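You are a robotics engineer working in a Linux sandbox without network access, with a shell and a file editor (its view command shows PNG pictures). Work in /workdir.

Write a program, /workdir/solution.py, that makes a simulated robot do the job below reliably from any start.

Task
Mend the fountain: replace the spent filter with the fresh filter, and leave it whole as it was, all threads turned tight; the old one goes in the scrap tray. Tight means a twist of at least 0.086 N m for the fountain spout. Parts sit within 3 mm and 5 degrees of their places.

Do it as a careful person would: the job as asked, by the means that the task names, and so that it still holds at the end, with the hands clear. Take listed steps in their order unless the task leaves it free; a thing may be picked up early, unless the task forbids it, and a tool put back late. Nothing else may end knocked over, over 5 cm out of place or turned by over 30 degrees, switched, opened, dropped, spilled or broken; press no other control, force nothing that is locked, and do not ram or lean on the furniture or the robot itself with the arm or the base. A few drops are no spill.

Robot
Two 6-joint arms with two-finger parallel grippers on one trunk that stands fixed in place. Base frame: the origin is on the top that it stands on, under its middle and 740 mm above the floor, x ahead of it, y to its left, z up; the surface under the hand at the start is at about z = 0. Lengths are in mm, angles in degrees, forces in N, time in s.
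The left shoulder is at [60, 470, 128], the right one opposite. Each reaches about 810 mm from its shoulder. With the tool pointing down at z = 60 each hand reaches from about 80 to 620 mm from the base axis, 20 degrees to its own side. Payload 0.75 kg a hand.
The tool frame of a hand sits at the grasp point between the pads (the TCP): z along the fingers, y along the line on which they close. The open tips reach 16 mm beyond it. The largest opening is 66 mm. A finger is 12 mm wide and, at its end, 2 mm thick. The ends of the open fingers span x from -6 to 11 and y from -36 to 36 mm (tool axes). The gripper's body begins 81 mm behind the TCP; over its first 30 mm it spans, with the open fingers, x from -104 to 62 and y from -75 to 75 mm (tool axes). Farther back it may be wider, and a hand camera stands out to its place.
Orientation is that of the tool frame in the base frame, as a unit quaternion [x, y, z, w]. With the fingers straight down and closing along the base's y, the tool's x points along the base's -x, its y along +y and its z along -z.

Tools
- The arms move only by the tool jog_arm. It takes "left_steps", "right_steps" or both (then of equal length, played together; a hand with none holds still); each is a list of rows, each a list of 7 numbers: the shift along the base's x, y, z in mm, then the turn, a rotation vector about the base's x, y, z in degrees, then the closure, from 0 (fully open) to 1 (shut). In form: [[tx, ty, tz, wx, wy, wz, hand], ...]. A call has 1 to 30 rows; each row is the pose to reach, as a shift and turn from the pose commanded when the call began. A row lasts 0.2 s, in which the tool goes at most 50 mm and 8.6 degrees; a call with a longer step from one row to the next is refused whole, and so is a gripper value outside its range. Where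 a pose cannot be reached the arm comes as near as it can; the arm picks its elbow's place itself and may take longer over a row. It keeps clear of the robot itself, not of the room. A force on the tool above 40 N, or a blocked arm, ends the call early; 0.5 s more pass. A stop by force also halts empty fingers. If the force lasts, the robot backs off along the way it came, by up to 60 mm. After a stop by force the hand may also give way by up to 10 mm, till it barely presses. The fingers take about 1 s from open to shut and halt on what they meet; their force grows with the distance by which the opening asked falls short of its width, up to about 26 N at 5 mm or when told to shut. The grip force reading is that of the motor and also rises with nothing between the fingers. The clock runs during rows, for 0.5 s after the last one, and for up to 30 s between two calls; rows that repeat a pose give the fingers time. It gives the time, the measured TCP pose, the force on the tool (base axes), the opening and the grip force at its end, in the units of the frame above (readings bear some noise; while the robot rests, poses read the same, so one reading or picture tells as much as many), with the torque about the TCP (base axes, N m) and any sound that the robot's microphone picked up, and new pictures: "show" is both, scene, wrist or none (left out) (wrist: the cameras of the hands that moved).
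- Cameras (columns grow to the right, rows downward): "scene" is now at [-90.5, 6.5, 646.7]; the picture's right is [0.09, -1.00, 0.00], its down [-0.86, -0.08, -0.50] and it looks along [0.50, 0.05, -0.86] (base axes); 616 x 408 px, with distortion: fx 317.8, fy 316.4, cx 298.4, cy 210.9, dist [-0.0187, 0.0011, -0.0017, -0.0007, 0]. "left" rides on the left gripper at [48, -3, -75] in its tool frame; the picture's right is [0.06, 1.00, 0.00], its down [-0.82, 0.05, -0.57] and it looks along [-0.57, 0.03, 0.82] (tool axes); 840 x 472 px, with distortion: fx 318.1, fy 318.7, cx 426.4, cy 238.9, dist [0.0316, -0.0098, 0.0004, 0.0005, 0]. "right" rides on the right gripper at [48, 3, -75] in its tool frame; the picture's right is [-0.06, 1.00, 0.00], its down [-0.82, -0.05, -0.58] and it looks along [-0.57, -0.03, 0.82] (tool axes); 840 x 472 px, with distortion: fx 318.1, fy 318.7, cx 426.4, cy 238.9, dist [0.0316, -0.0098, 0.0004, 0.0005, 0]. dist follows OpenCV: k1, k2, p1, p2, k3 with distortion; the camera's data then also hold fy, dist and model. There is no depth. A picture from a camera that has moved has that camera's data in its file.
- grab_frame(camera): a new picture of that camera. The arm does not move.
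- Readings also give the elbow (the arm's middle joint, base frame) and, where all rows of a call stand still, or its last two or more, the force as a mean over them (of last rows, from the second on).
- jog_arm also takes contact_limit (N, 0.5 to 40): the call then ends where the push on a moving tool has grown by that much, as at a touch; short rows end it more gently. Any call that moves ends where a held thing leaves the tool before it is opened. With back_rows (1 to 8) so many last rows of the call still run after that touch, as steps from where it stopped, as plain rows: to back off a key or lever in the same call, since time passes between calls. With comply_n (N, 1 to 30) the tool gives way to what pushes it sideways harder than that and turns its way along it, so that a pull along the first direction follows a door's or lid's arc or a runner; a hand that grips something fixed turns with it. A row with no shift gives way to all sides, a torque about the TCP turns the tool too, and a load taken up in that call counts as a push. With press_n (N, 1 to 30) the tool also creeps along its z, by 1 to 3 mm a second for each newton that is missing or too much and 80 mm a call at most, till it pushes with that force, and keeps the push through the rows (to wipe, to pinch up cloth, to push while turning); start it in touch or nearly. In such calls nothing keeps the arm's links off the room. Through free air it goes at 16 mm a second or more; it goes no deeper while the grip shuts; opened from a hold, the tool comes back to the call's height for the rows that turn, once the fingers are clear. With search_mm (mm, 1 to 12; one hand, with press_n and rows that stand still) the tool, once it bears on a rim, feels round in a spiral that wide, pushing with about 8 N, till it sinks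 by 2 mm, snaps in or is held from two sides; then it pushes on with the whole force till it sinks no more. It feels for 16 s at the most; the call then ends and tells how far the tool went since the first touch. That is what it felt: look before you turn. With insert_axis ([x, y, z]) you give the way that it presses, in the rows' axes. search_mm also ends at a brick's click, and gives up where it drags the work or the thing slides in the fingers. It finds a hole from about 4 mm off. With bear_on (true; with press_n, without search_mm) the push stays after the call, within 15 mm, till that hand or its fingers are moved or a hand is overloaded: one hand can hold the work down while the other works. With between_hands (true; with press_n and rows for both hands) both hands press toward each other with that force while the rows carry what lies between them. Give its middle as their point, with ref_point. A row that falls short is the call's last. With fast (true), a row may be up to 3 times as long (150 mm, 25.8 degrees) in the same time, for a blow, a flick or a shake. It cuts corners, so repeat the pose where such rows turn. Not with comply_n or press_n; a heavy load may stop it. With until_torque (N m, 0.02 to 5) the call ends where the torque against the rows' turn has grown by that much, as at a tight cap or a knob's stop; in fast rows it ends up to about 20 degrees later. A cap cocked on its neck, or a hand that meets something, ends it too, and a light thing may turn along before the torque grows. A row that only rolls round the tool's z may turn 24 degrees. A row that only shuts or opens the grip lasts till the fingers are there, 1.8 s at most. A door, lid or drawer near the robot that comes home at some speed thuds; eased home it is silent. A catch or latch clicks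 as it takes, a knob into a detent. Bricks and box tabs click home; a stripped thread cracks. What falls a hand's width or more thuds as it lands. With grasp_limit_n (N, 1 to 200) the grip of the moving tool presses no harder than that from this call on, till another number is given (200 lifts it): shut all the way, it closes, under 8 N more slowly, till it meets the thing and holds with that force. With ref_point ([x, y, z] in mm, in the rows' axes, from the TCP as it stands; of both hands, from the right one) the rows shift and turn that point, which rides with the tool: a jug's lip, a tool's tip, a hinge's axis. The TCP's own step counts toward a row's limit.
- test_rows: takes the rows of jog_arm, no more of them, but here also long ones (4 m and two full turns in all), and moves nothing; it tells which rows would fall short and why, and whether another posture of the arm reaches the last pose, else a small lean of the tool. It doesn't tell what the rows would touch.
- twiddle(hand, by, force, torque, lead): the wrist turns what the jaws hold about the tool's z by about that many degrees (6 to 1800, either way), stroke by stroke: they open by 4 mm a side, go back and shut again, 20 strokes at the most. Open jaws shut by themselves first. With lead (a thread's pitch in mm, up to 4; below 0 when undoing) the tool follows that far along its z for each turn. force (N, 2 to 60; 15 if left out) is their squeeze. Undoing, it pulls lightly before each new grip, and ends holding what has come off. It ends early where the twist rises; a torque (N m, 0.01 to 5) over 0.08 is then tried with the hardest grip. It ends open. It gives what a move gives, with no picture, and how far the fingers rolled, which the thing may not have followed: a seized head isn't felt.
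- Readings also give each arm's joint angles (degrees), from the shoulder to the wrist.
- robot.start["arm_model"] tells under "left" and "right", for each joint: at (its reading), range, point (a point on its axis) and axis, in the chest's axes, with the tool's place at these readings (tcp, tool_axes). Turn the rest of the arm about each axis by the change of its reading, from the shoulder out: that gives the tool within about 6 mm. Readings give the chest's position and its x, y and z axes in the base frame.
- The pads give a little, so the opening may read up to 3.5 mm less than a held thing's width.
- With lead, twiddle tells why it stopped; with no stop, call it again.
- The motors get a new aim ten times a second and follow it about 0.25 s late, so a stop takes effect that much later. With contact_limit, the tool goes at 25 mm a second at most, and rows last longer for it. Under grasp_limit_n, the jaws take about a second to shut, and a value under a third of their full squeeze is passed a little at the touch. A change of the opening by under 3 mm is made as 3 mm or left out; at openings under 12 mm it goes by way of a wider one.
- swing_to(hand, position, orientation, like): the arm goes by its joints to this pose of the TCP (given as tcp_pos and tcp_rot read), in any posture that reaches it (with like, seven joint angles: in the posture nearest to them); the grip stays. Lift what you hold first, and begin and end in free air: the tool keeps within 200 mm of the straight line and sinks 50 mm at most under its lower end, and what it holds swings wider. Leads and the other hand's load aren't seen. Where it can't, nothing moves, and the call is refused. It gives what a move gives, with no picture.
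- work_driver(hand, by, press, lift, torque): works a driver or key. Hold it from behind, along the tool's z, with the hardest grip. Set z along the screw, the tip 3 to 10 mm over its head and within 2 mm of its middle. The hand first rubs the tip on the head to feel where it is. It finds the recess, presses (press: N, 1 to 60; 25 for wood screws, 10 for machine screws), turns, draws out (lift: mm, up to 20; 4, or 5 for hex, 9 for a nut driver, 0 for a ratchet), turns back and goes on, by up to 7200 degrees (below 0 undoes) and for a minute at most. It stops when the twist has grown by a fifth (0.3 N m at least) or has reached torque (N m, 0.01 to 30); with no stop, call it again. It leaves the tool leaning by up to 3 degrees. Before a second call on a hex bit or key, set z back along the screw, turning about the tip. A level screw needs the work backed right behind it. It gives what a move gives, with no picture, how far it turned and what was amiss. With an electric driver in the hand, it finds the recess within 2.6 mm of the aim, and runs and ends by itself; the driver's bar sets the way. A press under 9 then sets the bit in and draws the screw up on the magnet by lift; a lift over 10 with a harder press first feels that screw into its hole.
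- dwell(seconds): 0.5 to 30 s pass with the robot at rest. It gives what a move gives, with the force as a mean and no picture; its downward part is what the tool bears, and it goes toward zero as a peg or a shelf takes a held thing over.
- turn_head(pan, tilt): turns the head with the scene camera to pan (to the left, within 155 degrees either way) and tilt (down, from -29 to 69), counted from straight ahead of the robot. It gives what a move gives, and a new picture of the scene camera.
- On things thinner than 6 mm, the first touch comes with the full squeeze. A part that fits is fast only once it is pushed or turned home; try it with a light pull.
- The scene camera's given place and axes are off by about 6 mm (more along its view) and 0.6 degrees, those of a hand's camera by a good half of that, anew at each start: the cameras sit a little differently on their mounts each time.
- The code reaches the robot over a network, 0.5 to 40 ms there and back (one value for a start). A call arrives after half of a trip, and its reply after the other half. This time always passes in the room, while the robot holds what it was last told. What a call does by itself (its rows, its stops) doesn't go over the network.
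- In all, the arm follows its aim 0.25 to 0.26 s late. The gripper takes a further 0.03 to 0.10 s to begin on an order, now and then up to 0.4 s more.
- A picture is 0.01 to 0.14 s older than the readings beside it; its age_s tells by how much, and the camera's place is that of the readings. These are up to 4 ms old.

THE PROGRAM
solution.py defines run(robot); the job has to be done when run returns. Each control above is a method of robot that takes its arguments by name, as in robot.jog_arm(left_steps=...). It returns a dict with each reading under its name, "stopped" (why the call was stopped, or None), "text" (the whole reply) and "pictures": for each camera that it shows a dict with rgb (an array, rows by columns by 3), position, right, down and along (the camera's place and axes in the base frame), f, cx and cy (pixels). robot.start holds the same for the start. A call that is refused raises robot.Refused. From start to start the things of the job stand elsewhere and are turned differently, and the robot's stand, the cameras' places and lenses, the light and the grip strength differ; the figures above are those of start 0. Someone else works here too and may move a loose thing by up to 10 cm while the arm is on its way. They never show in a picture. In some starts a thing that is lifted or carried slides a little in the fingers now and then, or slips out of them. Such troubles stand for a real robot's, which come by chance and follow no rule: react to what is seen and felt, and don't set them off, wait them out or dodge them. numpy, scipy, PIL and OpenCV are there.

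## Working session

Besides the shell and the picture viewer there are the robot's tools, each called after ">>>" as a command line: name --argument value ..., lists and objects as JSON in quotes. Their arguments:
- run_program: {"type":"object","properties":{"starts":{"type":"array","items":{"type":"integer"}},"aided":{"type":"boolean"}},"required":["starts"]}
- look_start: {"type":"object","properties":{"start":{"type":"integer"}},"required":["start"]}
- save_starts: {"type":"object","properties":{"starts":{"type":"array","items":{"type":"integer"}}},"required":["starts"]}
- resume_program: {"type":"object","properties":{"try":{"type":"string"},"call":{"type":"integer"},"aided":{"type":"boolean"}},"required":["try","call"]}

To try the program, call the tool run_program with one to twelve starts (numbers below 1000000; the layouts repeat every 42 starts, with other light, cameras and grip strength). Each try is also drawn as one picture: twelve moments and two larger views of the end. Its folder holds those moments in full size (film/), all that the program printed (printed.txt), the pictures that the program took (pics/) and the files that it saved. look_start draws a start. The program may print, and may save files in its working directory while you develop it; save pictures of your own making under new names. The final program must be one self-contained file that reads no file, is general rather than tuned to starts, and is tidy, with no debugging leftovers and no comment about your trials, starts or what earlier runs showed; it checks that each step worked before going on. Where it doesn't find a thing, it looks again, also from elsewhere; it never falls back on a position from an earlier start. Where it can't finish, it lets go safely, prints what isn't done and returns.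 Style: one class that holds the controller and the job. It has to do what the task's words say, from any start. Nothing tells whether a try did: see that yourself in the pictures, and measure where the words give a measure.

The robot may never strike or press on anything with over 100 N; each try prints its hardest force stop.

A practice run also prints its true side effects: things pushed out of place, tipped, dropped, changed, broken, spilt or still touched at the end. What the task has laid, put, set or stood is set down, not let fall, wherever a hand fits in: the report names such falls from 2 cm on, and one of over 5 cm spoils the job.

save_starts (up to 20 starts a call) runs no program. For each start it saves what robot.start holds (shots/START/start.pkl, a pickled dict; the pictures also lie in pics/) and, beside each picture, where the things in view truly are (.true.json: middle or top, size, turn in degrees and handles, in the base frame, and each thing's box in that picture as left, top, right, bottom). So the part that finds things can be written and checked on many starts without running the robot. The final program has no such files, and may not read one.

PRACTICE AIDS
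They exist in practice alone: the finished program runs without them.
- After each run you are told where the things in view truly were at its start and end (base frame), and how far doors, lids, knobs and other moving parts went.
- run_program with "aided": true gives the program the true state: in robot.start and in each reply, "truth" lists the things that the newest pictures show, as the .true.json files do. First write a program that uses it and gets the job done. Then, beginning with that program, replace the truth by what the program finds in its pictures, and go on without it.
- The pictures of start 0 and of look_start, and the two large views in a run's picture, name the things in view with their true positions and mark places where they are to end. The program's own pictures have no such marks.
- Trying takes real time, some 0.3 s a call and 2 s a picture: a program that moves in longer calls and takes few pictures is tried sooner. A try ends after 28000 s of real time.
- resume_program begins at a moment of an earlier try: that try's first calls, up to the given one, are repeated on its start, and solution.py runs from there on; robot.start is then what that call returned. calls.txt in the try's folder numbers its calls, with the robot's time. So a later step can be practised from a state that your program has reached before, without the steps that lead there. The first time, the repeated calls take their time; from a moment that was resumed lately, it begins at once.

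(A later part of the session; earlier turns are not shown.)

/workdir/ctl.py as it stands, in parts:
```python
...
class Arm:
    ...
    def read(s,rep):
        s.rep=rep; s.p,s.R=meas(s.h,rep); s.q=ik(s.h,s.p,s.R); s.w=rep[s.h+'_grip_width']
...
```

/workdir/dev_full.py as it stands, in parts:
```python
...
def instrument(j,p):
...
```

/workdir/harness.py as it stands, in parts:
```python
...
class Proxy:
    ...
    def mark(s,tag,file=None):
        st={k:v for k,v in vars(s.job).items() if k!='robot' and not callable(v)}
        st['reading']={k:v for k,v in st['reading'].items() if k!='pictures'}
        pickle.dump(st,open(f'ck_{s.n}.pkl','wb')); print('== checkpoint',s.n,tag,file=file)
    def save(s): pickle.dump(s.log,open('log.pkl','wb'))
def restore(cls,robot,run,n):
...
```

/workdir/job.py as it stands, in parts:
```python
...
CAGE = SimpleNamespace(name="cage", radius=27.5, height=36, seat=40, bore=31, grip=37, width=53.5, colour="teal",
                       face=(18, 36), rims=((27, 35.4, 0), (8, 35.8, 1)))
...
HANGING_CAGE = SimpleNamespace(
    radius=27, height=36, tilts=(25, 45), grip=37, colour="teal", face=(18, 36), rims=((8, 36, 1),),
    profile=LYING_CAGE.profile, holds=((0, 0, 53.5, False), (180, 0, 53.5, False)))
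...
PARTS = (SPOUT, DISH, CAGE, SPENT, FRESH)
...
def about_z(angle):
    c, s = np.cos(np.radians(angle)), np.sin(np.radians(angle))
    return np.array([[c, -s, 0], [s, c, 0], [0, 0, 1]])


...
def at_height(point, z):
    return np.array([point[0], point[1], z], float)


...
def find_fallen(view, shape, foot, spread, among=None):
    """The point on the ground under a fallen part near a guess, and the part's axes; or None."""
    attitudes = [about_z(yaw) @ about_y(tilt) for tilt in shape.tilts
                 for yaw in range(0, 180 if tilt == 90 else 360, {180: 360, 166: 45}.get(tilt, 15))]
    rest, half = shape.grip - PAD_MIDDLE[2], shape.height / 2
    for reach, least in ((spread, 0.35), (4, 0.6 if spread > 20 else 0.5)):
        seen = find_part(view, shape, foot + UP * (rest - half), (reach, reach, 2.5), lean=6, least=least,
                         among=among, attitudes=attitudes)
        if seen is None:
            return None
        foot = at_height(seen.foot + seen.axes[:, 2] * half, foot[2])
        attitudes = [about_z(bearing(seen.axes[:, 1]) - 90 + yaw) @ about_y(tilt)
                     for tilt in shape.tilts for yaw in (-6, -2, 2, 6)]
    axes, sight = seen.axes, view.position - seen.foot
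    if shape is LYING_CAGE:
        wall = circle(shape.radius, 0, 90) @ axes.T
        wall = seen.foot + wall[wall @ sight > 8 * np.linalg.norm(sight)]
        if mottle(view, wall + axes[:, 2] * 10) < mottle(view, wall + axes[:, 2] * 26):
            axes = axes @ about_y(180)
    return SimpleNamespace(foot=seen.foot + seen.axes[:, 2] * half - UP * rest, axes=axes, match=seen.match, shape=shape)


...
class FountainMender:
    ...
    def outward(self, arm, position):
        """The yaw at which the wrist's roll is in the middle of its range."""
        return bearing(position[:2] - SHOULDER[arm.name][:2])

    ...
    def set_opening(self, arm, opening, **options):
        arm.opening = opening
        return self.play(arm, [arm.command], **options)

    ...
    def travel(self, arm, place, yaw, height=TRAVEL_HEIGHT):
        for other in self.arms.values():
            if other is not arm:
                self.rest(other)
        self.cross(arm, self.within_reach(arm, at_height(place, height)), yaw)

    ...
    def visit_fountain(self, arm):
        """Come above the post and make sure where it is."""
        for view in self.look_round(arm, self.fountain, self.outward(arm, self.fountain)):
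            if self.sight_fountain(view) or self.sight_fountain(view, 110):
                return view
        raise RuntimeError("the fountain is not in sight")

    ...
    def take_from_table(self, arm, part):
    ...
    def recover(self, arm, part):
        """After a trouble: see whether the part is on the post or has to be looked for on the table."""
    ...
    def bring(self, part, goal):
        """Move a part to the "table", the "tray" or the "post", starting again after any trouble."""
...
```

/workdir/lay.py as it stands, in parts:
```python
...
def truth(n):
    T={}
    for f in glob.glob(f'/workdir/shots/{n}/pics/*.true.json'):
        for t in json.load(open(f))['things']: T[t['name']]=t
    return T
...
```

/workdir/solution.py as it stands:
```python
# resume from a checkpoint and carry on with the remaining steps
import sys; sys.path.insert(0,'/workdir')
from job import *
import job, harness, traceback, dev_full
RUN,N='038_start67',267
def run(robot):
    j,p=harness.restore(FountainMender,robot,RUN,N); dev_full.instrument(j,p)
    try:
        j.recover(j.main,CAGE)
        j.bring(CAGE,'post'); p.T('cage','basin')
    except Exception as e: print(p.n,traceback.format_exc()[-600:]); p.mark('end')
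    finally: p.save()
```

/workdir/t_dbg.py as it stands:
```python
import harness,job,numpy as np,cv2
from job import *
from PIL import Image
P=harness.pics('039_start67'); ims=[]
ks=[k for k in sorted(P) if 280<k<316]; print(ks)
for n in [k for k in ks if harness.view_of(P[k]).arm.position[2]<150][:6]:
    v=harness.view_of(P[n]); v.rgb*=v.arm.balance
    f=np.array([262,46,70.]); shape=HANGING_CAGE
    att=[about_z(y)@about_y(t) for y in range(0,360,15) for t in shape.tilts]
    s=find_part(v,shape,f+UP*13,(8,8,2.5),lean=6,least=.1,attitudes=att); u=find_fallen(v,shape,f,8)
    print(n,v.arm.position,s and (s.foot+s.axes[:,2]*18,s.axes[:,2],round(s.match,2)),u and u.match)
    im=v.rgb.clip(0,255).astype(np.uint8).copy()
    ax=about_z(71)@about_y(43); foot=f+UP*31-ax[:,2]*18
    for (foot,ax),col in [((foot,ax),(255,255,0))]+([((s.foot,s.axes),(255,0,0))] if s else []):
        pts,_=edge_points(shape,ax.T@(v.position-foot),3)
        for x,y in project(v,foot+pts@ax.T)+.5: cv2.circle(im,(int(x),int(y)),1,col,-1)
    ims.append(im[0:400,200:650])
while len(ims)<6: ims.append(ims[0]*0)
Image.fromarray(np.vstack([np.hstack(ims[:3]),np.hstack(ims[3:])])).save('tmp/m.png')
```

View /workdir/tmp/m.png

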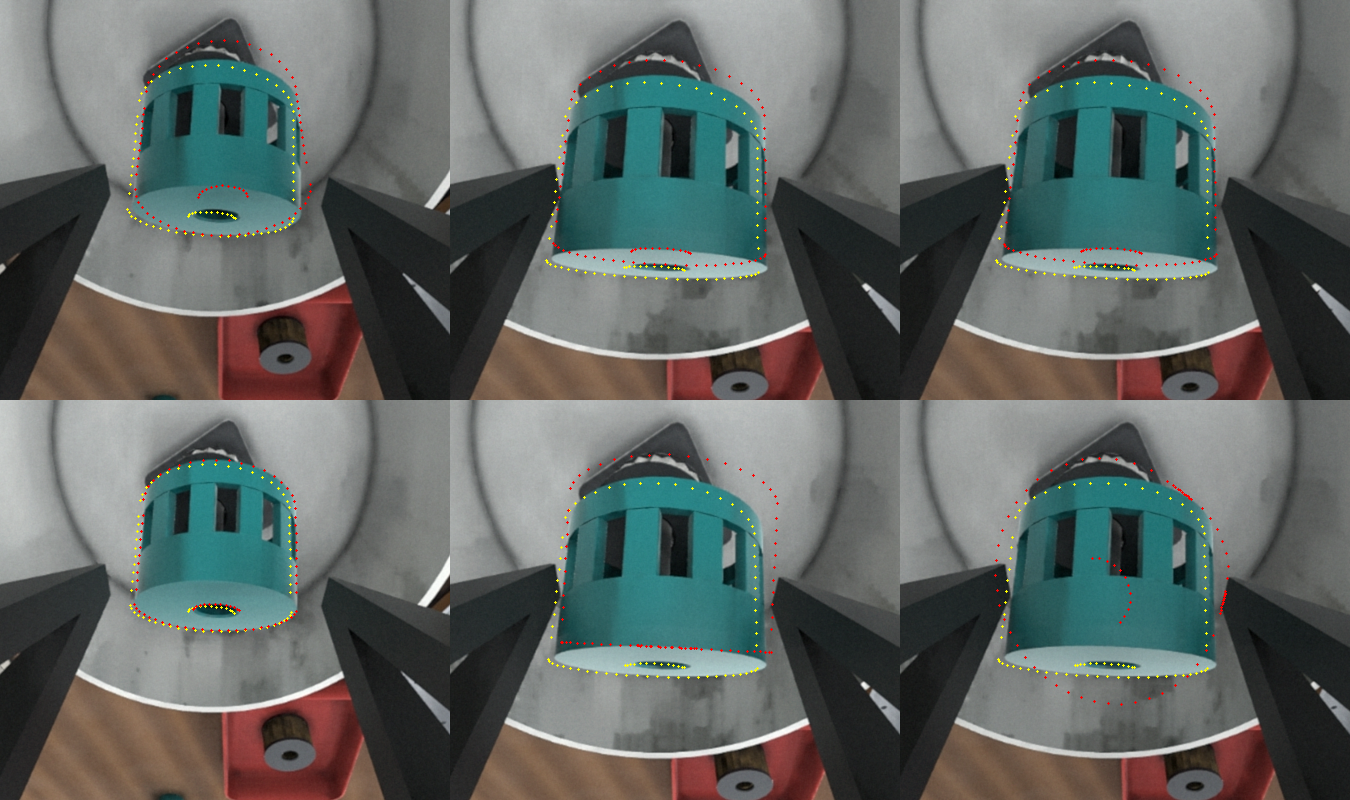

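```bash
cd /workdir && python - <<'EOF'
s=open('job.py').read()
def rep(a,b):
    global s
    assert s.count(a)==1,a
    s=s.replace(a,b)
rep('''grip=37, colour="teal", face=(18, 36), rims=((8, 36, 1),),''','''grip=37, colour="teal", face=(20, 18), rims=((27, 36, 1),),''')
rep('''                if seen is None:
                    raise RuntimeError("it is no longer where it was")
''','''                if seen is None and (above or part in PARTS):
                    raise RuntimeError("it is no longer where it was")
                if seen is None:
                    return
''')
open('job.py','w').write(s)
EOF
python t_dbg.py | cut -c1-150
```

```text
[281, 283, 286, 289, 290, 295, 297, 299, 301, 303, 305, 307, 311, 313, 314]
286 [261.47  48.57 133.59] (array([259.94,  45.17, 101.65]), array([0.22, 0.64, 0.74]), np.float64(0.8)) 0.8022598870056498
289 [260.52  48.81 107.59] (array([260.01,  45.19, 101.71]), array([0.22, 0.64, 0.74]), np.float64(0.89)) 0.8908045977011494
290 [260.52  48.81 107.59] (array([260.  ,  45.25, 101.65]), array([0.22, 0.64, 0.74]), np.float64(0.88)) 0.8857142857142857
311 [260.88  48.55 137.61] (array([260.04,  45.37, 101.57]), array([0.22, 0.64, 0.74]), np.float64(0.78)) 0.8022598870056498
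313 [260.32  48.6  108.89] (array([259.92,  45.37, 101.65]), array([0.22, 0.64, 0.74]), np.float64(0.89)) 0.8908045977011494
314 [260.32  48.6  108.89] (array([259.9 ,  45.39, 101.57]), array([0.22, 0.64, 0.74]), np.float64(0.91)) 0.9022988505747126
```

>>> resume_program --try "038_start67" --call 267 --aided true

```text
start 67: the program ran to its end; ended at 524 s after 74 calls; force stops 0; side effects: none; picture: runs/040_start67/film.png
truly, at the start (base frame, mm): fountain basin middle [257.0, 33.0, 61.0], turned -78.0 degrees; fresh filter middle [311.0, -186.0, 15.0], turned 4.0 degrees; drinking dish middle [257.0, 33.0, 97.0], turned -78.0 degrees; fountain spout middle [257.0, 33.0, 128.0], turned -78.0 degrees; scrap top [258.0, 259.0, 4.0], turned -106.0 degrees; scrap tray middle [258.0, 259.0, 18.0], turned -106.0 degrees; leaflet middle [544.0, -59.0, 133.0], turned -94.0 degrees
truly, at the end (base frame, mm): fountain basin middle [257.0, 33.0, 61.0], turned -78.0 degrees; fresh filter middle [256.0, 33.0, 55.0], turned 21.0 degrees; filter cage middle [256.0, 34.0, 58.0], turned 164.0 degrees; drinking dish middle [56.0, 223.0, 16.0], turned -105.0 degrees; fountain spout middle [419.0, 353.0, 16.0], turned -32.0 degrees; spent filter middle [258.0, 258.0, 19.0], turned -29.0 degrees; scrap top [258.0, 259.0, 4.0], turned -106.0 degrees; scrap tray middle [258.0, 259.0, 18.0], turned -106.0 degrees; leaflet middle [544.0, -59.0, 133.0], turned -94.0 degrees
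     T fountain basin [257.0, 33.0, 61.0] yaw -78.0 tilt 0 [0.0, 123.0]
     T filter cage [256.0, 34.0, 58.0] yaw 164.0 tilt 0 [40.0, 76.0]
```

```bash
cd /workdir; cat > dev_res.py <<'EOF'
# resume from a checkpoint; drop a part into the basin again and again
import sys; sys.path.insert(0,'/workdir')
from job import *
import job, harness, traceback, dev_full
RUN,N,PART='038_start64',311,CAGE
def run(robot):
    j,p=harness.restore(FountainMender,robot,RUN,N); dev_full.instrument(j,p); arm=j.main
    def T(*names):
        return [(t['centre'],t['tilt']) for name in names for n,t in p.truth.items() if name in n and 'centre' in t]
    j.trouble=lambda arm,part: (print('   at',p.n,[f.name for f in traceback.extract_tb(sys.exc_info()[2])][1:4],T(PART.name)),p.mark('trouble',open('ck.txt','a')))[0]
    try:
        if PART.name in j.places and np.linalg.norm(j.places[PART.name]-j.fountain)<100: j.recover(arm,PART); j.bring(PART,'table'); print(p.n,'out',T(PART.name,'basin'))
        for a,r in ((0,62),(100,55),(200,75),(280,45),(150,35)):
            j.take_from_table(arm,PART); j.visit_fountain(arm)
            pos=j.fountain+about_z(j.outward(arm,j.fountain)+a)@[r,0,0]; j.travel(arm,pos,j.outward(arm,pos))
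            arm.held=None; j.places[PART.name]=at_height(arm.position,0); j.set_opening(arm,66); j.recover(arm,PART)
            print(p.n,'dropped',T(PART.name,'basin')); p.mark('dropped',open('ck.txt','a'))
            j.bring(PART,'table'); print(p.n,'out',T(PART.name,'basin'))
    except Exception as e: print(p.n,traceback.format_exc()[-300:]); p.mark('end')
    finally: p.save()
EOF
cp dev_res.py solution.py
```

```text
(no output)
```

>>> resume_program --try "038_start64" --call 311 --aided true

```text
start 64: the program ran to its end; ended at 1913 s after 1004 calls; force stops 0; side effects: none; picture: runs/041_start64/film.png
truly, at the start (base frame, mm): fountain basin middle [346.0, 23.0, 61.0], turned -98.0 degrees; fresh filter middle [263.0, -249.0, 15.0], turned -171.0 degrees; drinking dish middle [346.0, 23.0, 97.0], turned -98.0 degrees; fountain spout middle [346.0, 23.0, 128.0], turned -98.0 degrees; scrap top [212.0, 268.0, 4.0], turned -70.0 degrees; scrap tray middle [212.0, 268.0, 18.0], turned -70.0 degrees; leaflet middle [584.0, 122.0, 133.0], turned -89.0 degrees
truly, at the end (base frame, mm): fountain basin middle [338.0, 31.0, 61.0], turned -94.0 degrees; fresh filter middle [337.0, 31.0, 55.0], turned 71.0 degrees; filter cage middle [382.0, 222.0, 18.0], turned 174.0 degrees; drinking dish middle [356.0, 420.0, 16.0], turned -51.0 degrees; fountain spout middle [46.0, 241.0, 16.0], turned -138.0 degrees; spent filter middle [214.0, 268.0, 19.0], turned -23.0 degrees; scrap top [212.0, 268.0, 4.0], turned -70.0 degrees; leaflet middle [584.0, 122.0, 133.0], turned -89.0 degrees; scrap tray middle [212.0, 268.0, 18.0], turned -70.0 degrees
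408 out [([383.0, 212.0, 18.0], 0), ([346.0, 23.0, 61.0], 0)]
441 dropped [([348.0, 15.0, 101.0], 40), ([346.0, 23.0, 61.0], 0)]
494 out [([382.0, 213.0, 18.0], 0), ([346.0, 23.0, 61.0], 0)]
   !! 514 jog_arm ['heard: thud']
524 dropped [([385.0, 65.0, 36.0], 90), ([346.0, 23.0, 61.0], 0)]
647 out [([383.0, 212.0, 18.0], 0), ([351.0, 18.0, 61.0], 0)]
680 dropped [([318.0, 72.0, 37.0], 90), ([351.0, 18.0, 61.0], 0)]
794 out [([382.0, 213.0, 18.0], 0), ([352.0, 29.0, 61.0], 0)]
821 dropped [([294.0, 4.0, 36.0], 90), ([352.0, 29.0, 61.0], 0)]
947 out [([383.0, 221.0, 18.0], 0), ([340.0, 26.0, 61.0], 0)]
977 dropped [([355.0, 82.0, 27.0], 180), ([340.0, 26.0, 61.0], 0)]
Starting again with the cage: the cage does not stand up.
   at 1127 ['take_from_table'] [([383.0, 214.0, 18.0], 180)]
Starting again with the cage: the cage does not stand up.
   at 1259 ['take_from_table'] [([383.0, 216.0, 27.0], 90)]
1315 out [([382.0, 222.0, 18.0], 0), ([338.0, 31.0, 61.0], 0)]
```

```bash
cd /workdir && wc -l job.py && sed -n 1,480p job.py
```

```text
1392 job.py
"""Replace the filter of the fountain.

Lengths are in mm, angles in degrees. The joints read a few degrees wrong, so each
arm first calibrates itself on the ring of holes in the drinking dish; from then on
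all poses are true poses in the base frame.
"""
from types import SimpleNamespace

import cv2
import numpy as np
from scipy.ndimage import map_coordinates
from scipy.optimize import least_squares
from scipy.spatial.transform import Rotation

SIDE = {"left": 1, "right": -1}
SHOULDER = {hand: np.array([60.0, 470.0 * side, 128.0]) for hand, side in SIDE.items()}
UPPER_ARM = np.array([59.55, 0.0, 300.03])
FOREARM = 300.0
HAND = 199.74
WRIST_REACH = 599.0
JOINT_FRICTION = np.array([0.30, 0.46, 0.42, 0.14, 0.12, 0.28])
JOINT_STIFFNESS = np.radians([43, 265, 227, 10, 37, 10])
FULL_OPENING = 66.0
UP = np.array([0.0, 0.0, 1.0])
UPRIGHT = np.diag([-1.0, 1.0, -1.0])

# Corners of the open hand as it points down: ahead of the TCP, to its left and above it.
HAND_CORNERS = np.array([(ahead, left * side, above) for side in (1, -1) for ahead, left, above in (
    (-3, 38, -16), (-15, 50, 15), (9, 50, 15), (-23, 68, 50), (17, 68, 50), (-30, 75, 81), (30, 75, 81),
    (30, 48, 81), (65, 22, 81), (104, 22, 81), (-62, 12, 65), (-45, 40, 140), (-35, 35, 200), (35, 35, 200))], float)
# The robot's own head pole and arm bases as upright cylinders: x, y, radius, top.
ROBOT_BODY = [(0, 0, 55, 90), (0, 0, 28, 700)] + [
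    (60, 470 * side, radius, top) for side in (1, -1) for radius, top in ((112, 30), (70, 450))]

HOLE_COUNT, HOLE_RING, HOLE_HEIGHT, DISH_FLOOR = 24, 85.0, 91.0, 7.0
BASIN_FLOOR, HANGING_HEIGHT = 9.5, 71.0
TRAY_SIZE, TRAY_FLOOR, TRAY_RIM = (150.0, 120.0), 4.0, 35.0
LEAFLET_SLOPE = 2.75
THREAD_START, THREAD_TURN, PITCH, STROKE = 118.0, 1080.0, 2.0, 240.0
THREAD_PRESS = 4.0
# Twists in N m: the most that the free thread and the wrist's friction take, and what tightening adds to that.
FREE_TWIST, TIGHT_TWIST = 0.15, 0.18
TRAVEL_HEIGHT = 175.0
HAND_RADIUS, DRAWN_IN = 108.0, 310.0
PAD_MIDDLE = np.array([3.0, 0.0, 6.0])
TIPPING_LEAN = 50.0
GRIP_FORCE = 15.0
CELL = 4.0
TABLE = np.stack(np.meshgrid(np.arange(-60, 760, CELL), np.arange(-680, 680, CELL), 0.0, indexing="ij"), -1)[:, :, 0]
TABLE_MIDDLE = np.array([280.0, 0.0, 0.0])

# Shares of red, green and blue in the mean brightness.
COLOURS = {"wood": (1.24, 0.98, 0.78), "grey": (0.98, 1.0, 1.02), "teal": (0.56, 1.22, 1.24),
           "red": (1.7, 0.67, 0.63), "olive": (1.19, 1.07, 0.73)}

# The round parts. Heights count from a part's foot. "rims" are its circular edges as (radius, height,
# half), where half is the side that shows: 1 toward the camera, -1 away from it, 0 both. "face" is a
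# circle on which it has its colour, "seat" the height of its foot in the whole fountain, "bore" the
# height at which its hole begins, "grip" that of the TCP, and "width" the opening of the fingers on it.
SPOUT = SimpleNamespace(name="spout", radius=23, height=32, seat=112, bore=0, grip=29, width=43.5, colour="teal",
                        face=(14, 29), rims=((22.4, 26.8, -1), (23.1, 23.8, 1), (4, 31.5, 0)))
DISH = SimpleNamespace(name="dish", radius=103, height=31, seat=81, bore=8, grip=34, width=36.5)
CAGE = SimpleNamespace(name="cage", radius=27.5, height=36, seat=40, bore=31, grip=37, width=53.5, colour="teal",
                       face=(18, 36), rims=((27, 35.4, 0), (8, 35.8, 1)))
SPENT, FRESH = (SimpleNamespace(name=name, radius=23, height=30, seat=40, bore=0, grip=32, width=44, colour="grey",
                                face=(16, 30), rims=((23, 30, 0), (8, 30, 1)))
                for name in ("spent filter", "fresh filter"))
BASIN = SimpleNamespace(name="basin", radius=100, height=88, colour="grey", face=(5, 110),
                        rims=((98.5, 87.8, -1), (94.3, 87.8, -1), (99.9, 86, 1), (95, 87.5, 1)))
POST = SimpleNamespace(name="post", radius=6, height=123, colour="grey", face=(2, 122), rims=((5.4, 122.5, -1),))
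WHOLE = SimpleNamespace(name="fountain", radius=103, height=144, colour="teal", face=(12, 141),
                        rims=((103, 98.5, -1), (101, 98.5, 1), (23, 138, -1)))

# The same parts when they have fallen over. "profile" is the outline as (radius, height), "tilts" are the angles
# from upright at which it rests. The fingers take it at half its "height"; that point is "tipped" above the
# table when the leaning hand lets go. "holds" are the ways to take it: the hand's yaw from the
# part's axis, the hand's lean, the width in the fingers, and whether leaning forward then rights the part.
SPOUT_PROFILE = ((0, 0), (16, 0), (16, 17.5), (23, 24), (22.5, 27), (4, 31.7), (0, 31.7))
LYING_SPOUT = SimpleNamespace(
    radius=23, height=50, tilts=(74,), grip=28.5, tipped=29.5, colour="teal", face=(8, 20), rims=(),
    profile=SPOUT_PROFILE, holds=((0, 0, 43.5, True), (180, 0, 43.5, False), (90, 0, 31, False), (-90, 0, 31, False)))
UPENDED_SPOUT = SimpleNamespace(
    radius=23, height=10, tilts=(180, 166), grip=33, tipped=24, colour="teal", face=(12, 0), rims=((6.3, 0, 0),),
    profile=SPOUT_PROFILE, holds=[(yaw, lean, 31, lean < 0) for yaw in range(0, 360, 30) for lean in (-38, 0)])
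LYING_CAGE = SimpleNamespace(
    radius=27, height=36, tilts=(90,), grip=33, tipped=31, colour="teal", face=(20, 18), rims=(),
    profile=((0, 0), (27, 0), (27, 36), (0, 36)),
    holds=((0, 0, 53.5, True), (180, 0, 53.5, False), (90, 0, 35, False), (-90, 0, 35, False)))
UPENDED_CAGE = SimpleNamespace(
    radius=27, height=24, tilts=(180,), grip=30, tipped=27, colour="teal", face=(18, 0), rims=((27, 0, 0),),
    profile=LYING_CAGE.profile, holds=[(yaw, lean, 53.5, lean < 0) for yaw in range(0, 360, 30) for lean in (-38, 0)])
HANGING_CAGE = SimpleNamespace(
    radius=27, height=36, tilts=(25, 45), grip=37, colour="teal", face=(20, 18), rims=((27, 36, 1),),
    profile=LYING_CAGE.profile, holds=((0, 0, 53.5, False), (180, 0, 53.5, False)))
LYING_SPENT, LYING_FRESH = (SimpleNamespace(
    radius=23, height=30, tilts=(90,), grip=29, tipped=26.5, colour=colour, face=(19, 15),
    rims=(), profile=((0, 0), (23, 0), (23, 3), (22.5, 3.01), (22.5, 26.99), (23, 27), (23, 30), (0, 30)),
    holds=((0, 0, 44, True), (180, 0, 44, True), (90, 0, 29, False), (-90, 0, 29, False)))
    for colour in ("olive", "grey"))
FALLEN = {SPOUT.name: (LYING_SPOUT, UPENDED_SPOUT), DISH.name: (), CAGE.name: (LYING_CAGE,),
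          SPENT.name: (LYING_SPENT,), FRESH.name: (LYING_FRESH,)}

PARTS = (SPOUT, DISH, CAGE, SPENT, FRESH)
STEPS = ((SPOUT, "table"), (DISH, "table"), (CAGE, "table"), (SPENT, "tray"),
         (FRESH, "post"), (CAGE, "post"), (DISH, "post"), (SPOUT, "post"))

HEAD_VIEWS = ((0, 58), (-20, 62), (20, 62), (0, 48), (0, 69))
# Back from the fountain, height and roll of the tool.
CALIBRATION_VIEWS = ((30, 205, 0), (30, 200, 60), (30, 200, -60), (0, 190, 0), (0, 190, 100), (0, 190, -100),
                     (110, 200, -30), (110, 230, 30))
# Where the tool goes to look for a thing: ahead of its last place and to the left.
SEARCH_ROUND = np.array([(0, 0, 0), (-70, 0, 0), (-70, 80, 0), (-70, -80, 0), (60, 60, 0), (60, -60, 0)], float)
DEBUG = print


# ---------------------------------------------------------------- geometry

def turn(vector):
    """Rotation matrix of a rotation vector."""
    return Rotation.from_rotvec(np.array(vector, float), degrees=True).as_matrix()


def turn_vector(matrix):
    return Rotation.from_matrix(matrix).as_rotvec(degrees=True)


def about_z(angle):
    c, s = np.cos(np.radians(angle)), np.sin(np.radians(angle))
    return np.array([[c, -s, 0], [s, c, 0], [0, 0, 1]])


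def about_y(angle):
    c, s = np.cos(np.radians(angle)), np.sin(np.radians(angle))
    return np.array([[c, 0, s], [0, 1, 0], [-s, 0, c]])


def pointing_down(yaw, lean=0.0):
    """Tool orientation with the fingers down, or leaning ahead, and the hand camera looking along yaw."""
    return about_z(yaw) @ about_y(-lean) @ UPRIGHT


def wrapped(angle, period=360.0):
    return (angle + period / 2) % period - period / 2


def bearing(vector):
    return np.degrees(np.arctan2(vector[1], vector[0]))


def at_height(point, z):
    return np.array([point[0], point[1], z], float)


def tool_pose(hand, joints):
    upper = about_z(joints[0]) @ about_y(joints[1])
    fore = upper @ about_y(joints[2])
    axes = fore @ about_z(joints[3]) @ about_y(joints[4]) @ about_z(joints[5])
    return SHOULDER[hand] + upper @ UPPER_ARM + fore[:, 2] * FOREARM + axes[:, 2] * HAND, axes


def joint_angles(hand, position, axes):
    wrist = position - axes[:, 2] * HAND - SHOULDER[hand]
    length = np.linalg.norm(UPPER_ARM)
    crank = np.arctan2(UPPER_ARM[0], UPPER_ARM[2])
    bend = np.arccos(np.clip((wrist @ wrist - length ** 2 - FOREARM ** 2) / (2 * length * FOREARM), -1, 1))
    lean = (np.arctan2(np.hypot(wrist[0], wrist[1]), wrist[2])
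            - np.arctan2(FOREARM * np.sin(bend), length + FOREARM * np.cos(bend)))
    waist, shoulder, elbow = bearing(wrist), np.degrees(lean - crank), np.degrees(bend + crank)
    rest = (about_z(waist) @ about_y(shoulder + elbow)).T @ axes
    return np.array([waist, shoulder, elbow, bearing(rest[:, 2]),
                     np.degrees(np.arccos(np.clip(rest[2, 2], -1, 1))),
                     bearing([-rest[2, 0], rest[2, 1]])])


def gravity_sag(joints):
    """How far the command of each joint has to lead to hold the arm's own weight."""
    upper = (about_y(joints[1]) @ UPPER_ARM)[0] / 1000
    fore = np.sin(np.radians(joints[1] + joints[2])) * FOREARM / 1000
    tool = np.sin(np.radians(joints[1] + joints[2] + joints[4])) * HAND / 1000
    return -np.array([0, 2.6 * upper + 2.05 * fore + 2 * tool, 1.95 * fore + 2 * tool, 0, 2.3 * tool, 0])


# ---------------------------------------------------------------- cameras

def make_view(picture):
    axes = np.array([picture["right"], picture["down"], picture["along"]], float).T
    return SimpleNamespace(
        rgb=picture["rgb"].astype(np.float32),
        position=np.array(picture["position"], float),
        axes=Rotation.from_matrix(axes).as_matrix(),
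        lens=np.array([[picture["f"], 0, picture["cx"]],
                       [0, picture.get("fy", picture["f"]), picture["cy"]], [0, 0, 1.0]]),
        dist=np.array(picture.get("dist", np.zeros(5)), float))


def moved_view(view, position, axes):
    return SimpleNamespace(**{**vars(view), "position": position, "axes": axes})


def project(view, points):
    local = (np.asarray(points, float) - view.position) @ view.axes
    depth = np.maximum(local[..., 2], 1.0)
    x, y = np.clip(local[..., 0] / depth, -1.9, 1.9), np.clip(local[..., 1] / depth, -1.3, 1.3)
    r2 = x * x + y * y
    k1, k2, p1, p2, _ = view.dist
    gain = 1 + k1 * r2 + k2 * r2 * r2
    return np.stack([(x * gain + 2 * p1 * x * y + p2 * (r2 + 2 * x * x)) * view.lens[0, 0] + view.lens[0, 2],
                     (y * gain + p1 * (r2 + 2 * y * y) + 2 * p2 * x * y) * view.lens[1, 1] + view.lens[1, 2]], -1)


def sight_lines(view, pixels):
    flat = cv2.undistortPoints(np.asarray(pixels, float).reshape(-1, 1, 2), view.lens, view.dist).reshape(-1, 2)
    return np.c_[flat, np.ones(len(flat))] @ view.axes.T


def on_plane(view, pixels, z):
    lines = sight_lines(view, pixels)
    return view.position + lines * ((z - view.position[2]) / np.minimum(lines[:, 2], -1e-3))[:, None]


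def sample(channel, pixels):
    """Values of a one-channel picture, NaN outside it."""
    return map_coordinates(channel, [pixels[..., 1], pixels[..., 0]], order=1, cval=np.nan)


def outline(view, points, tangents):
    """Pixels of points on an edge, and the edge's normals there."""
    pixels = project(view, points)
    along = project(view, points + 0.01 * tangents) - pixels
    along /= np.maximum(np.linalg.norm(along, axis=-1, keepdims=True), 1e-9)
    return pixels, np.stack([-along[..., 1], along[..., 0]], -1)


def find_edges(picture, pixels, normals, window):
    """Where a grey picture rises, or a colour picture changes, most along each normal, and by how much."""
    steps = np.arange(-np.ceil(window) - 1, np.ceil(window) + 1.01, 0.5)
    probes = pixels[:, None] + normals[:, None] * steps[:, None]
    profile = np.stack([sample(channel, probes) for channel in np.moveaxis(np.atleast_3d(picture), 2, 0)], -1)
    rise = np.nan_to_num(profile[:, 4:] - profile[:, :-4])
    rise = rise[..., 0] if picture.ndim == 2 else np.sqrt(np.mean(rise ** 2, axis=-1))
    steps = steps[2:-2]
    peak = rise.max(1)
    near = abs(steps - steps[rise.argmax(1)][:, None]) < 2.5
    weight = np.clip(rise - 0.4 * peak[:, None], 0, None) * near
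    shift = (weight * steps).sum(1) / np.maximum(weight.sum(1), 1e-9)
    return pixels + normals * shift[:, None], peak


# ---------------------------------------------------------------- vision

def fingertip_edges(opening):
    """Points and tangents of the silhouette of both fingertips, in tool axes."""
    points, tangents = [], []
    near, far, outer = (np.array([x, opening / 2 + y, 16.0]) for x, y in ((8.58, -0.06), (-1.49, -0.12), (8.58, 1.18)))
    edges = ((outer + [2.06, 4.24, -10], outer), (near, far), (far, far + [-2.61, 0.7, -8]))
    for side in (1, -1):
        mirror = np.array([1, side, 1])
        for start, end in edges:
            for share in np.linspace(0.15, 0.85, 9):
                points.append((start + (end - start) * share) * mirror)
                tangents.append((end - start) * mirror * side)
    return np.array(points), np.array(tangents)


def camera_by_fingertips(view, opening):
    """Place of a hand camera in tool axes, from a view whose pose is given in tool axes."""
    grey = view.rgb.mean(2)
    points, tangents = fingertip_edges(opening)
    normals = outline(view, points, tangents)[1]
    smooth = cv2.GaussianBlur(grey, (0, 0), 1.5)
    shifts = np.mgrid[-3:3.1:0.5, -3:3.1:0.5, -8:8.1:1.0].reshape(3, -1).T
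    pixels = project(view, points[None] - shifts[:, None])
    rise = np.nan_to_num(sample(smooth, pixels + 2 * normals) - sample(smooth, pixels - 2 * normals))
    shift = shifts[np.minimum(rise, 80).mean(1).argmax()]
    for window in (4, 2):
        edges, peak = find_edges(grey, project(view, points - shift), normals, window)
        good = peak > 20
        if good.mean() < 0.6:
            return None
        fit = least_squares(lambda s: ((project(view, points - s) - edges) * normals).sum(1)[good],
                            shift, loss="cauchy", f_scale=0.5)
        shift = fit.x
    return view.position + shift if np.median(abs(fit.fun)) < 0.5 else None


def dark_spots(view):
    grey = cv2.GaussianBlur(view.rgb.mean(2), (0, 0), 0.7)
    ground = cv2.morphologyEx(grey, cv2.MORPH_CLOSE, cv2.getStructuringElement(cv2.MORPH_ELLIPSE, (25, 25)))
    mask = (grey < 0.75 * ground) & (ground > 60)
    _, _, stats, centres = cv2.connectedComponentsWithStats(mask.astype(np.uint8))
    x, y, w, h, area = stats.T
    good = ((area > 6) & (area < 450) & (area > 0.5 * w * h) & (np.maximum(w, h) < 2.6 * np.minimum(w, h))
            & (x > 0) & (y > 0) & (x + w < grey.shape[1]) & (y + h < grey.shape[0]))
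    return centres[good]


def find_hole_ring(view, guess, spread, tilt=np.eye(3)):
    """Centre and axes of the dish's ring of holes near the guess, or None."""
    spots = dark_spots(view)
    if len(spots) < 6:
        return None
    origin = tilt.T @ (view.position - guess)
    lines = sight_lines(view, spots) @ tilt
    lines = lines[lines[:, 2] < -0.1]
    flat = origin[:2] - lines[:, :2] * (origin[2] / lines[:, 2])[:, None]
    grid = np.mgrid[-spread:spread + 1:2.0, -spread:spread + 1:2.0].reshape(2, -1).T
    distance = np.linalg.norm(flat[None] - grid[:, None], axis=2)
    radii = np.arange(71.0, 101, 2)
    votes = np.array([np.exp(-((distance - radius) / 2.5) ** 2).sum(1) for radius in radii])
    best = None
    for k in np.argsort(-votes.max(1))[:3]:
        cell = votes[k].argmax()
        members = lines[abs(distance[cell] - radii[k]) < 5]
        if len(members) < 6:
            continue

        def in_dish(pose):
            axes = turn([pose[3], pose[4], 0])
            eye, rays = axes.T @ (origin - pose[:3]), members @ axes
            hits = eye[:2] - rays[:, :2] * (eye[2] / rays[:, 2])[:, None]
            return np.hypot(*hits.T), np.exp(1j * HOLE_COUNT * np.arctan2(hits[:, 1], hits[:, 0]))

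        def misfit(pose, weight):
            radius, phase = in_dish(pose)
            common = phase.sum() / abs(phase.sum())
            common = (phase * np.exp(-(np.angle(phase / common) / 0.4) ** 2)).sum()
            return np.r_[radius - HOLE_RING, weight * HOLE_RING / HOLE_COUNT * np.angle(phase / common),
                         0.02 * pose[3:]]

        pose = np.r_[origin + (np.r_[grid[cell], 0] - origin) * HOLE_RING / radii[k], 0, 0]
        for weight, scale in ((0, 1.0), (0.3, 0.7), (1, 0.3)):
            pose = least_squares(misfit, pose, args=(weight,), loss="cauchy", f_scale=scale, max_nfev=40).x
        good = np.hypot(*misfit(pose, 1)[:-2].reshape(2, -1)) < 0.8
        if good.sum() >= 6 and (best is None or good.sum() > best.count):
            phase = np.degrees(np.angle(in_dish(pose)[1][good].sum())) / HOLE_COUNT
            best = SimpleNamespace(centre=guess + tilt @ pose[:3], count=int(good.sum()),
                                   axes=tilt @ turn([pose[3], pose[4], 0]) @ about_z(phase))
    return best


def shares(rgb):
    return rgb / np.maximum(rgb.mean(-1, keepdims=True), 1.0)


def has_colour(rgb, name):
    """Where the picture is nearer to this colour than to any other of the common ones."""
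    distances = [np.linalg.norm(shares(rgb) - COLOURS[key], axis=-1) for key in (name, "wood", "grey", "teal", "red")]
    return (np.argmin(distances, 0) == 0) & (rgb.mean(-1) > 20)


def nearest_pixels(picture, pixels):
    """The picture's values at the pixels, zero outside it."""
    column, row = np.moveaxis(np.rint(pixels).astype(int), -1, 0)
    inside = (column >= 0) & (column < picture.shape[1]) & (row >= 0) & (row < picture.shape[0])
    values = picture[row * inside, column * inside]
    values[~inside] = 0
    return values


def white_balance(view, points, name):
    """Gains that give most of these points the named colour."""
    colours = nearest_pixels(view.rgb, project(view, points)).reshape(-1, 3)
    colours = colours[colours.mean(1) > 0.6 * np.percentile(colours.mean(1), 75)]
    return (COLOURS[name] / np.median(shares(colours), axis=0)).astype(np.float32)


def circle(radius, height, count):
    angles = np.arange(count) * 2 * np.pi / count
    return np.c_[radius * np.cos(angles), radius * np.sin(angles), np.full(count, height)]


def silhouette(profile, eye, spacing):
    """Points and tangents of the outline of a round solid with this profile, as seen from the eye."""
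    profile, radial = np.array(profile, float), circle(1, 0, int(140 / spacing))
    corners = profile[:, None, :1] * radial + profile[:, None, 1:] * UP
    slants = np.diff(corners, axis=0)
    facing = (np.cross(np.cross(UP, radial), slants) * (eye - corners[:-1])).sum(-1) > 0
    flanks = facing != np.roll(facing, 1, axis=1)
    edges = [(point, np.cross(UP, point)) for point in corners[1:-1][facing[:-1] != facing[1:]]]
    for start, slant in zip(corners[:-1][flanks], slants[flanks]):
        edges += [(start + slant * share, slant) for share in np.arange(0.1, 0.9, spacing / np.linalg.norm(slant))]
    points = np.array(edges)[:, 0]
    nearer = points + np.arange(2, 50, 2)[:, None, None] * (eye - points) / np.linalg.norm(eye)
    inside = np.linalg.norm(nearer[..., :2], axis=-1) < np.interp(nearer[..., 2], *profile.T[::-1]) - 0.7
    return [edge for edge, hidden in zip(edges, inside.any(0)) if not hidden]


def edge_points(part, eye, spacing):
    """Points and tangents of the part's edges that show from the eye, all in the part's axes."""
    edges = silhouette(part.profile, eye, spacing) if hasattr(part, "profile") else []
    for radius, height, half in part.rims:
        ring = circle(radius, height, int(np.clip(2 * np.pi * np.sqrt(23 * radius) / spacing, 8, 160)))
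        ring = ring[half * (ring[:, :2] @ eye[:2] - radius ** 2) >= 0]
        edges += zip(ring, np.cross(UP, ring))
    return np.moveaxis(np.array(edges), 1, 0)


def rough_poses(view, part, middles, attitudes, grain, among):
    """The few among these middles and axes of a part at which its edges and colour match the picture best."""
    guess = middles.mean(0)
    sigma = max(0.6 * grain * view.lens[0, 0] / np.linalg.norm(guess - view.position), 0.8)
    smooth = cv2.GaussianBlur(view.rgb, (0, 0), sigma)
    slopes = np.stack(np.gradient(smooth, axis=(1, 0)), -1) * sigma
    tensor = np.einsum("...ci,...cj->...ij", slopes, slopes)
    coloured = has_colour(smooth, part.colour)
    if among:
        near_colour = cv2.dilate(coloured.astype(np.uint8), np.ones((int(10 * sigma), int(10 * sigma)), np.uint8))
        middles = middles[nearest_pixels(near_colour, project(view, middles)) > 0]
        round_it = project(view, middles[:, None] * [1, 1, 0] + circle(part.radius + 25, 0, 12))
        middles = middles[nearest_pixels(has_colour(smooth, "wood"), round_it).mean(1) > 0.4]
        middles = middles[clearance(middles * [1, 1, 0], among) > 12]
    poses = []
    for axes in attitudes:
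        feet = middles - axes[:, 2] * part.height / 2
        share = nearest_pixels(coloured, project(view, feet[:, None] + circle(*part.face, 8) @ axes.T)).mean(1)
        feet, share = feet[share > 0.45], share[share > 0.45]
        points, tangents = edge_points(part, axes.T @ (view.position - guess) + UP * part.height / 2, 5.0)
        pixels, normals = outline(view, feet[:, None] + points @ axes.T, tangents @ axes.T)
        local = nearest_pixels(tensor, pixels)
        across = np.einsum("...i,...ij,...j->...", normals, local, normals).clip(0)
        along = np.sqrt((np.trace(local, axis1=-2, axis2=-1) - across).clip(0))
        score = ((np.sqrt(across) - along).clip(0) / (np.sqrt(across) + along + 8)).mean(1) * np.sqrt(share)
        for _ in range(min(3, len(score))):
            best = score.argmax()
            poses.append((score[best], feet[best], axes))
            score = score * (np.linalg.norm(feet - feet[best], axis=1) > 2.5 * grain)
    poses.sort(key=lambda pose: -pose[0])
    return [pose[1:] for pose in poses[:3 + (len(attitudes) + 9) // 10] if pose[0] > 0.75 * poses[0][0]]


def find_part(view, part, foot, spread, axes=np.eye(3), lean=1.0, least=0.55, among=None, attitudes=()):
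    """Foot and axes of a round part within the spread (along the axes) of a guess, or None.

    With obstacles to be among, the part has to be on bare wood and clear of them.
    With attitudes, it is turned about its middle into one of these.
    """
    middle = foot + axes[:, 2] * part.height / 2
    scale = view.lens[0, 0] / np.linalg.norm(foot + axes[:, 2] * part.height - view.position)
    grain = np.clip(part.radius / 8, 1 / scale, max(2.0, 1 / scale))
    shifts = np.stack(np.meshgrid(*[np.arange(-(half // step), half // step + 1) * step for half, step in
                                    zip(spread, (grain, grain, 2 * grain))]), -1).reshape(-1, 3) @ axes.T
    leanings = attitudes or [axes @ about_y(pitch) for pitch in np.arange(-(lean // 6), lean // 6 + 1) * 6]
    best = None
    for start, leaning in rough_poses(view, part, middle + shifts, leanings, grain, among):
        base = leaning if attitudes else axes
        level = (foot if not attitudes else middle - leaning[:, 2] * part.height / 2) @ axes[:, 2]
        points, tangents = edge_points(part, leaning.T @ (view.position - start), 1.5)

        def placed(pose):
            turned = base @ turn([pose[3], pose[4], 0])
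            return pose[:3] + points @ turned.T, tangents @ turned.T

        def gaps(pose):
            return ((project(view, placed(pose)[0]) - edges) * normals).sum(1)[peak > 6]

        def misfit(pose):
            gap = gaps(pose)
            return np.r_[np.sign(gap) * softness * np.sqrt(np.log1p((gap / softness) ** 2)),
                         (pose[:3] @ axes[:, 2] - level) / spread[2], pose[3:] / lean]

        pose = np.r_[start, turn_vector(base.T @ leaning)[:2]]
        for window in (max(1.2 * grain * scale, 2), max(0.5 * grain * scale, 2), 2):
            pixels, normals = outline(view, *placed(pose))
            edges, peak = find_edges(view.rgb, pixels, normals, window)
            softness = max(window / 5, 0.5)
            pose = least_squares(misfit, pose, max_nfev=20).x
        in_view = np.isfinite(sample(view.rgb[..., 0], pixels)).sum()
        match = np.sum(abs(gaps(pose)) < 0.8) / max(in_view, len(points) / 2)
        if match >= least and np.abs(misfit(pose)[-3:]).max() < 4:
            least = match
            best = SimpleNamespace(foot=pose[:3], axes=base @ turn([pose[3], pose[4], 0]), match=match, shape=part)
    return best


def find_dish(view, foot, spread, axes=np.eye(3)):
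    """Foot and axes of the dish near a guess, or None."""
    rise = HOLE_HEIGHT - DISH.seat
    ring = find_hole_ring(view, foot + axes[:, 2] * rise, spread, axes)
    return ring and SimpleNamespace(foot=ring.centre - ring.axes[:, 2] * rise, axes=ring.axes, shape=DISH)
```

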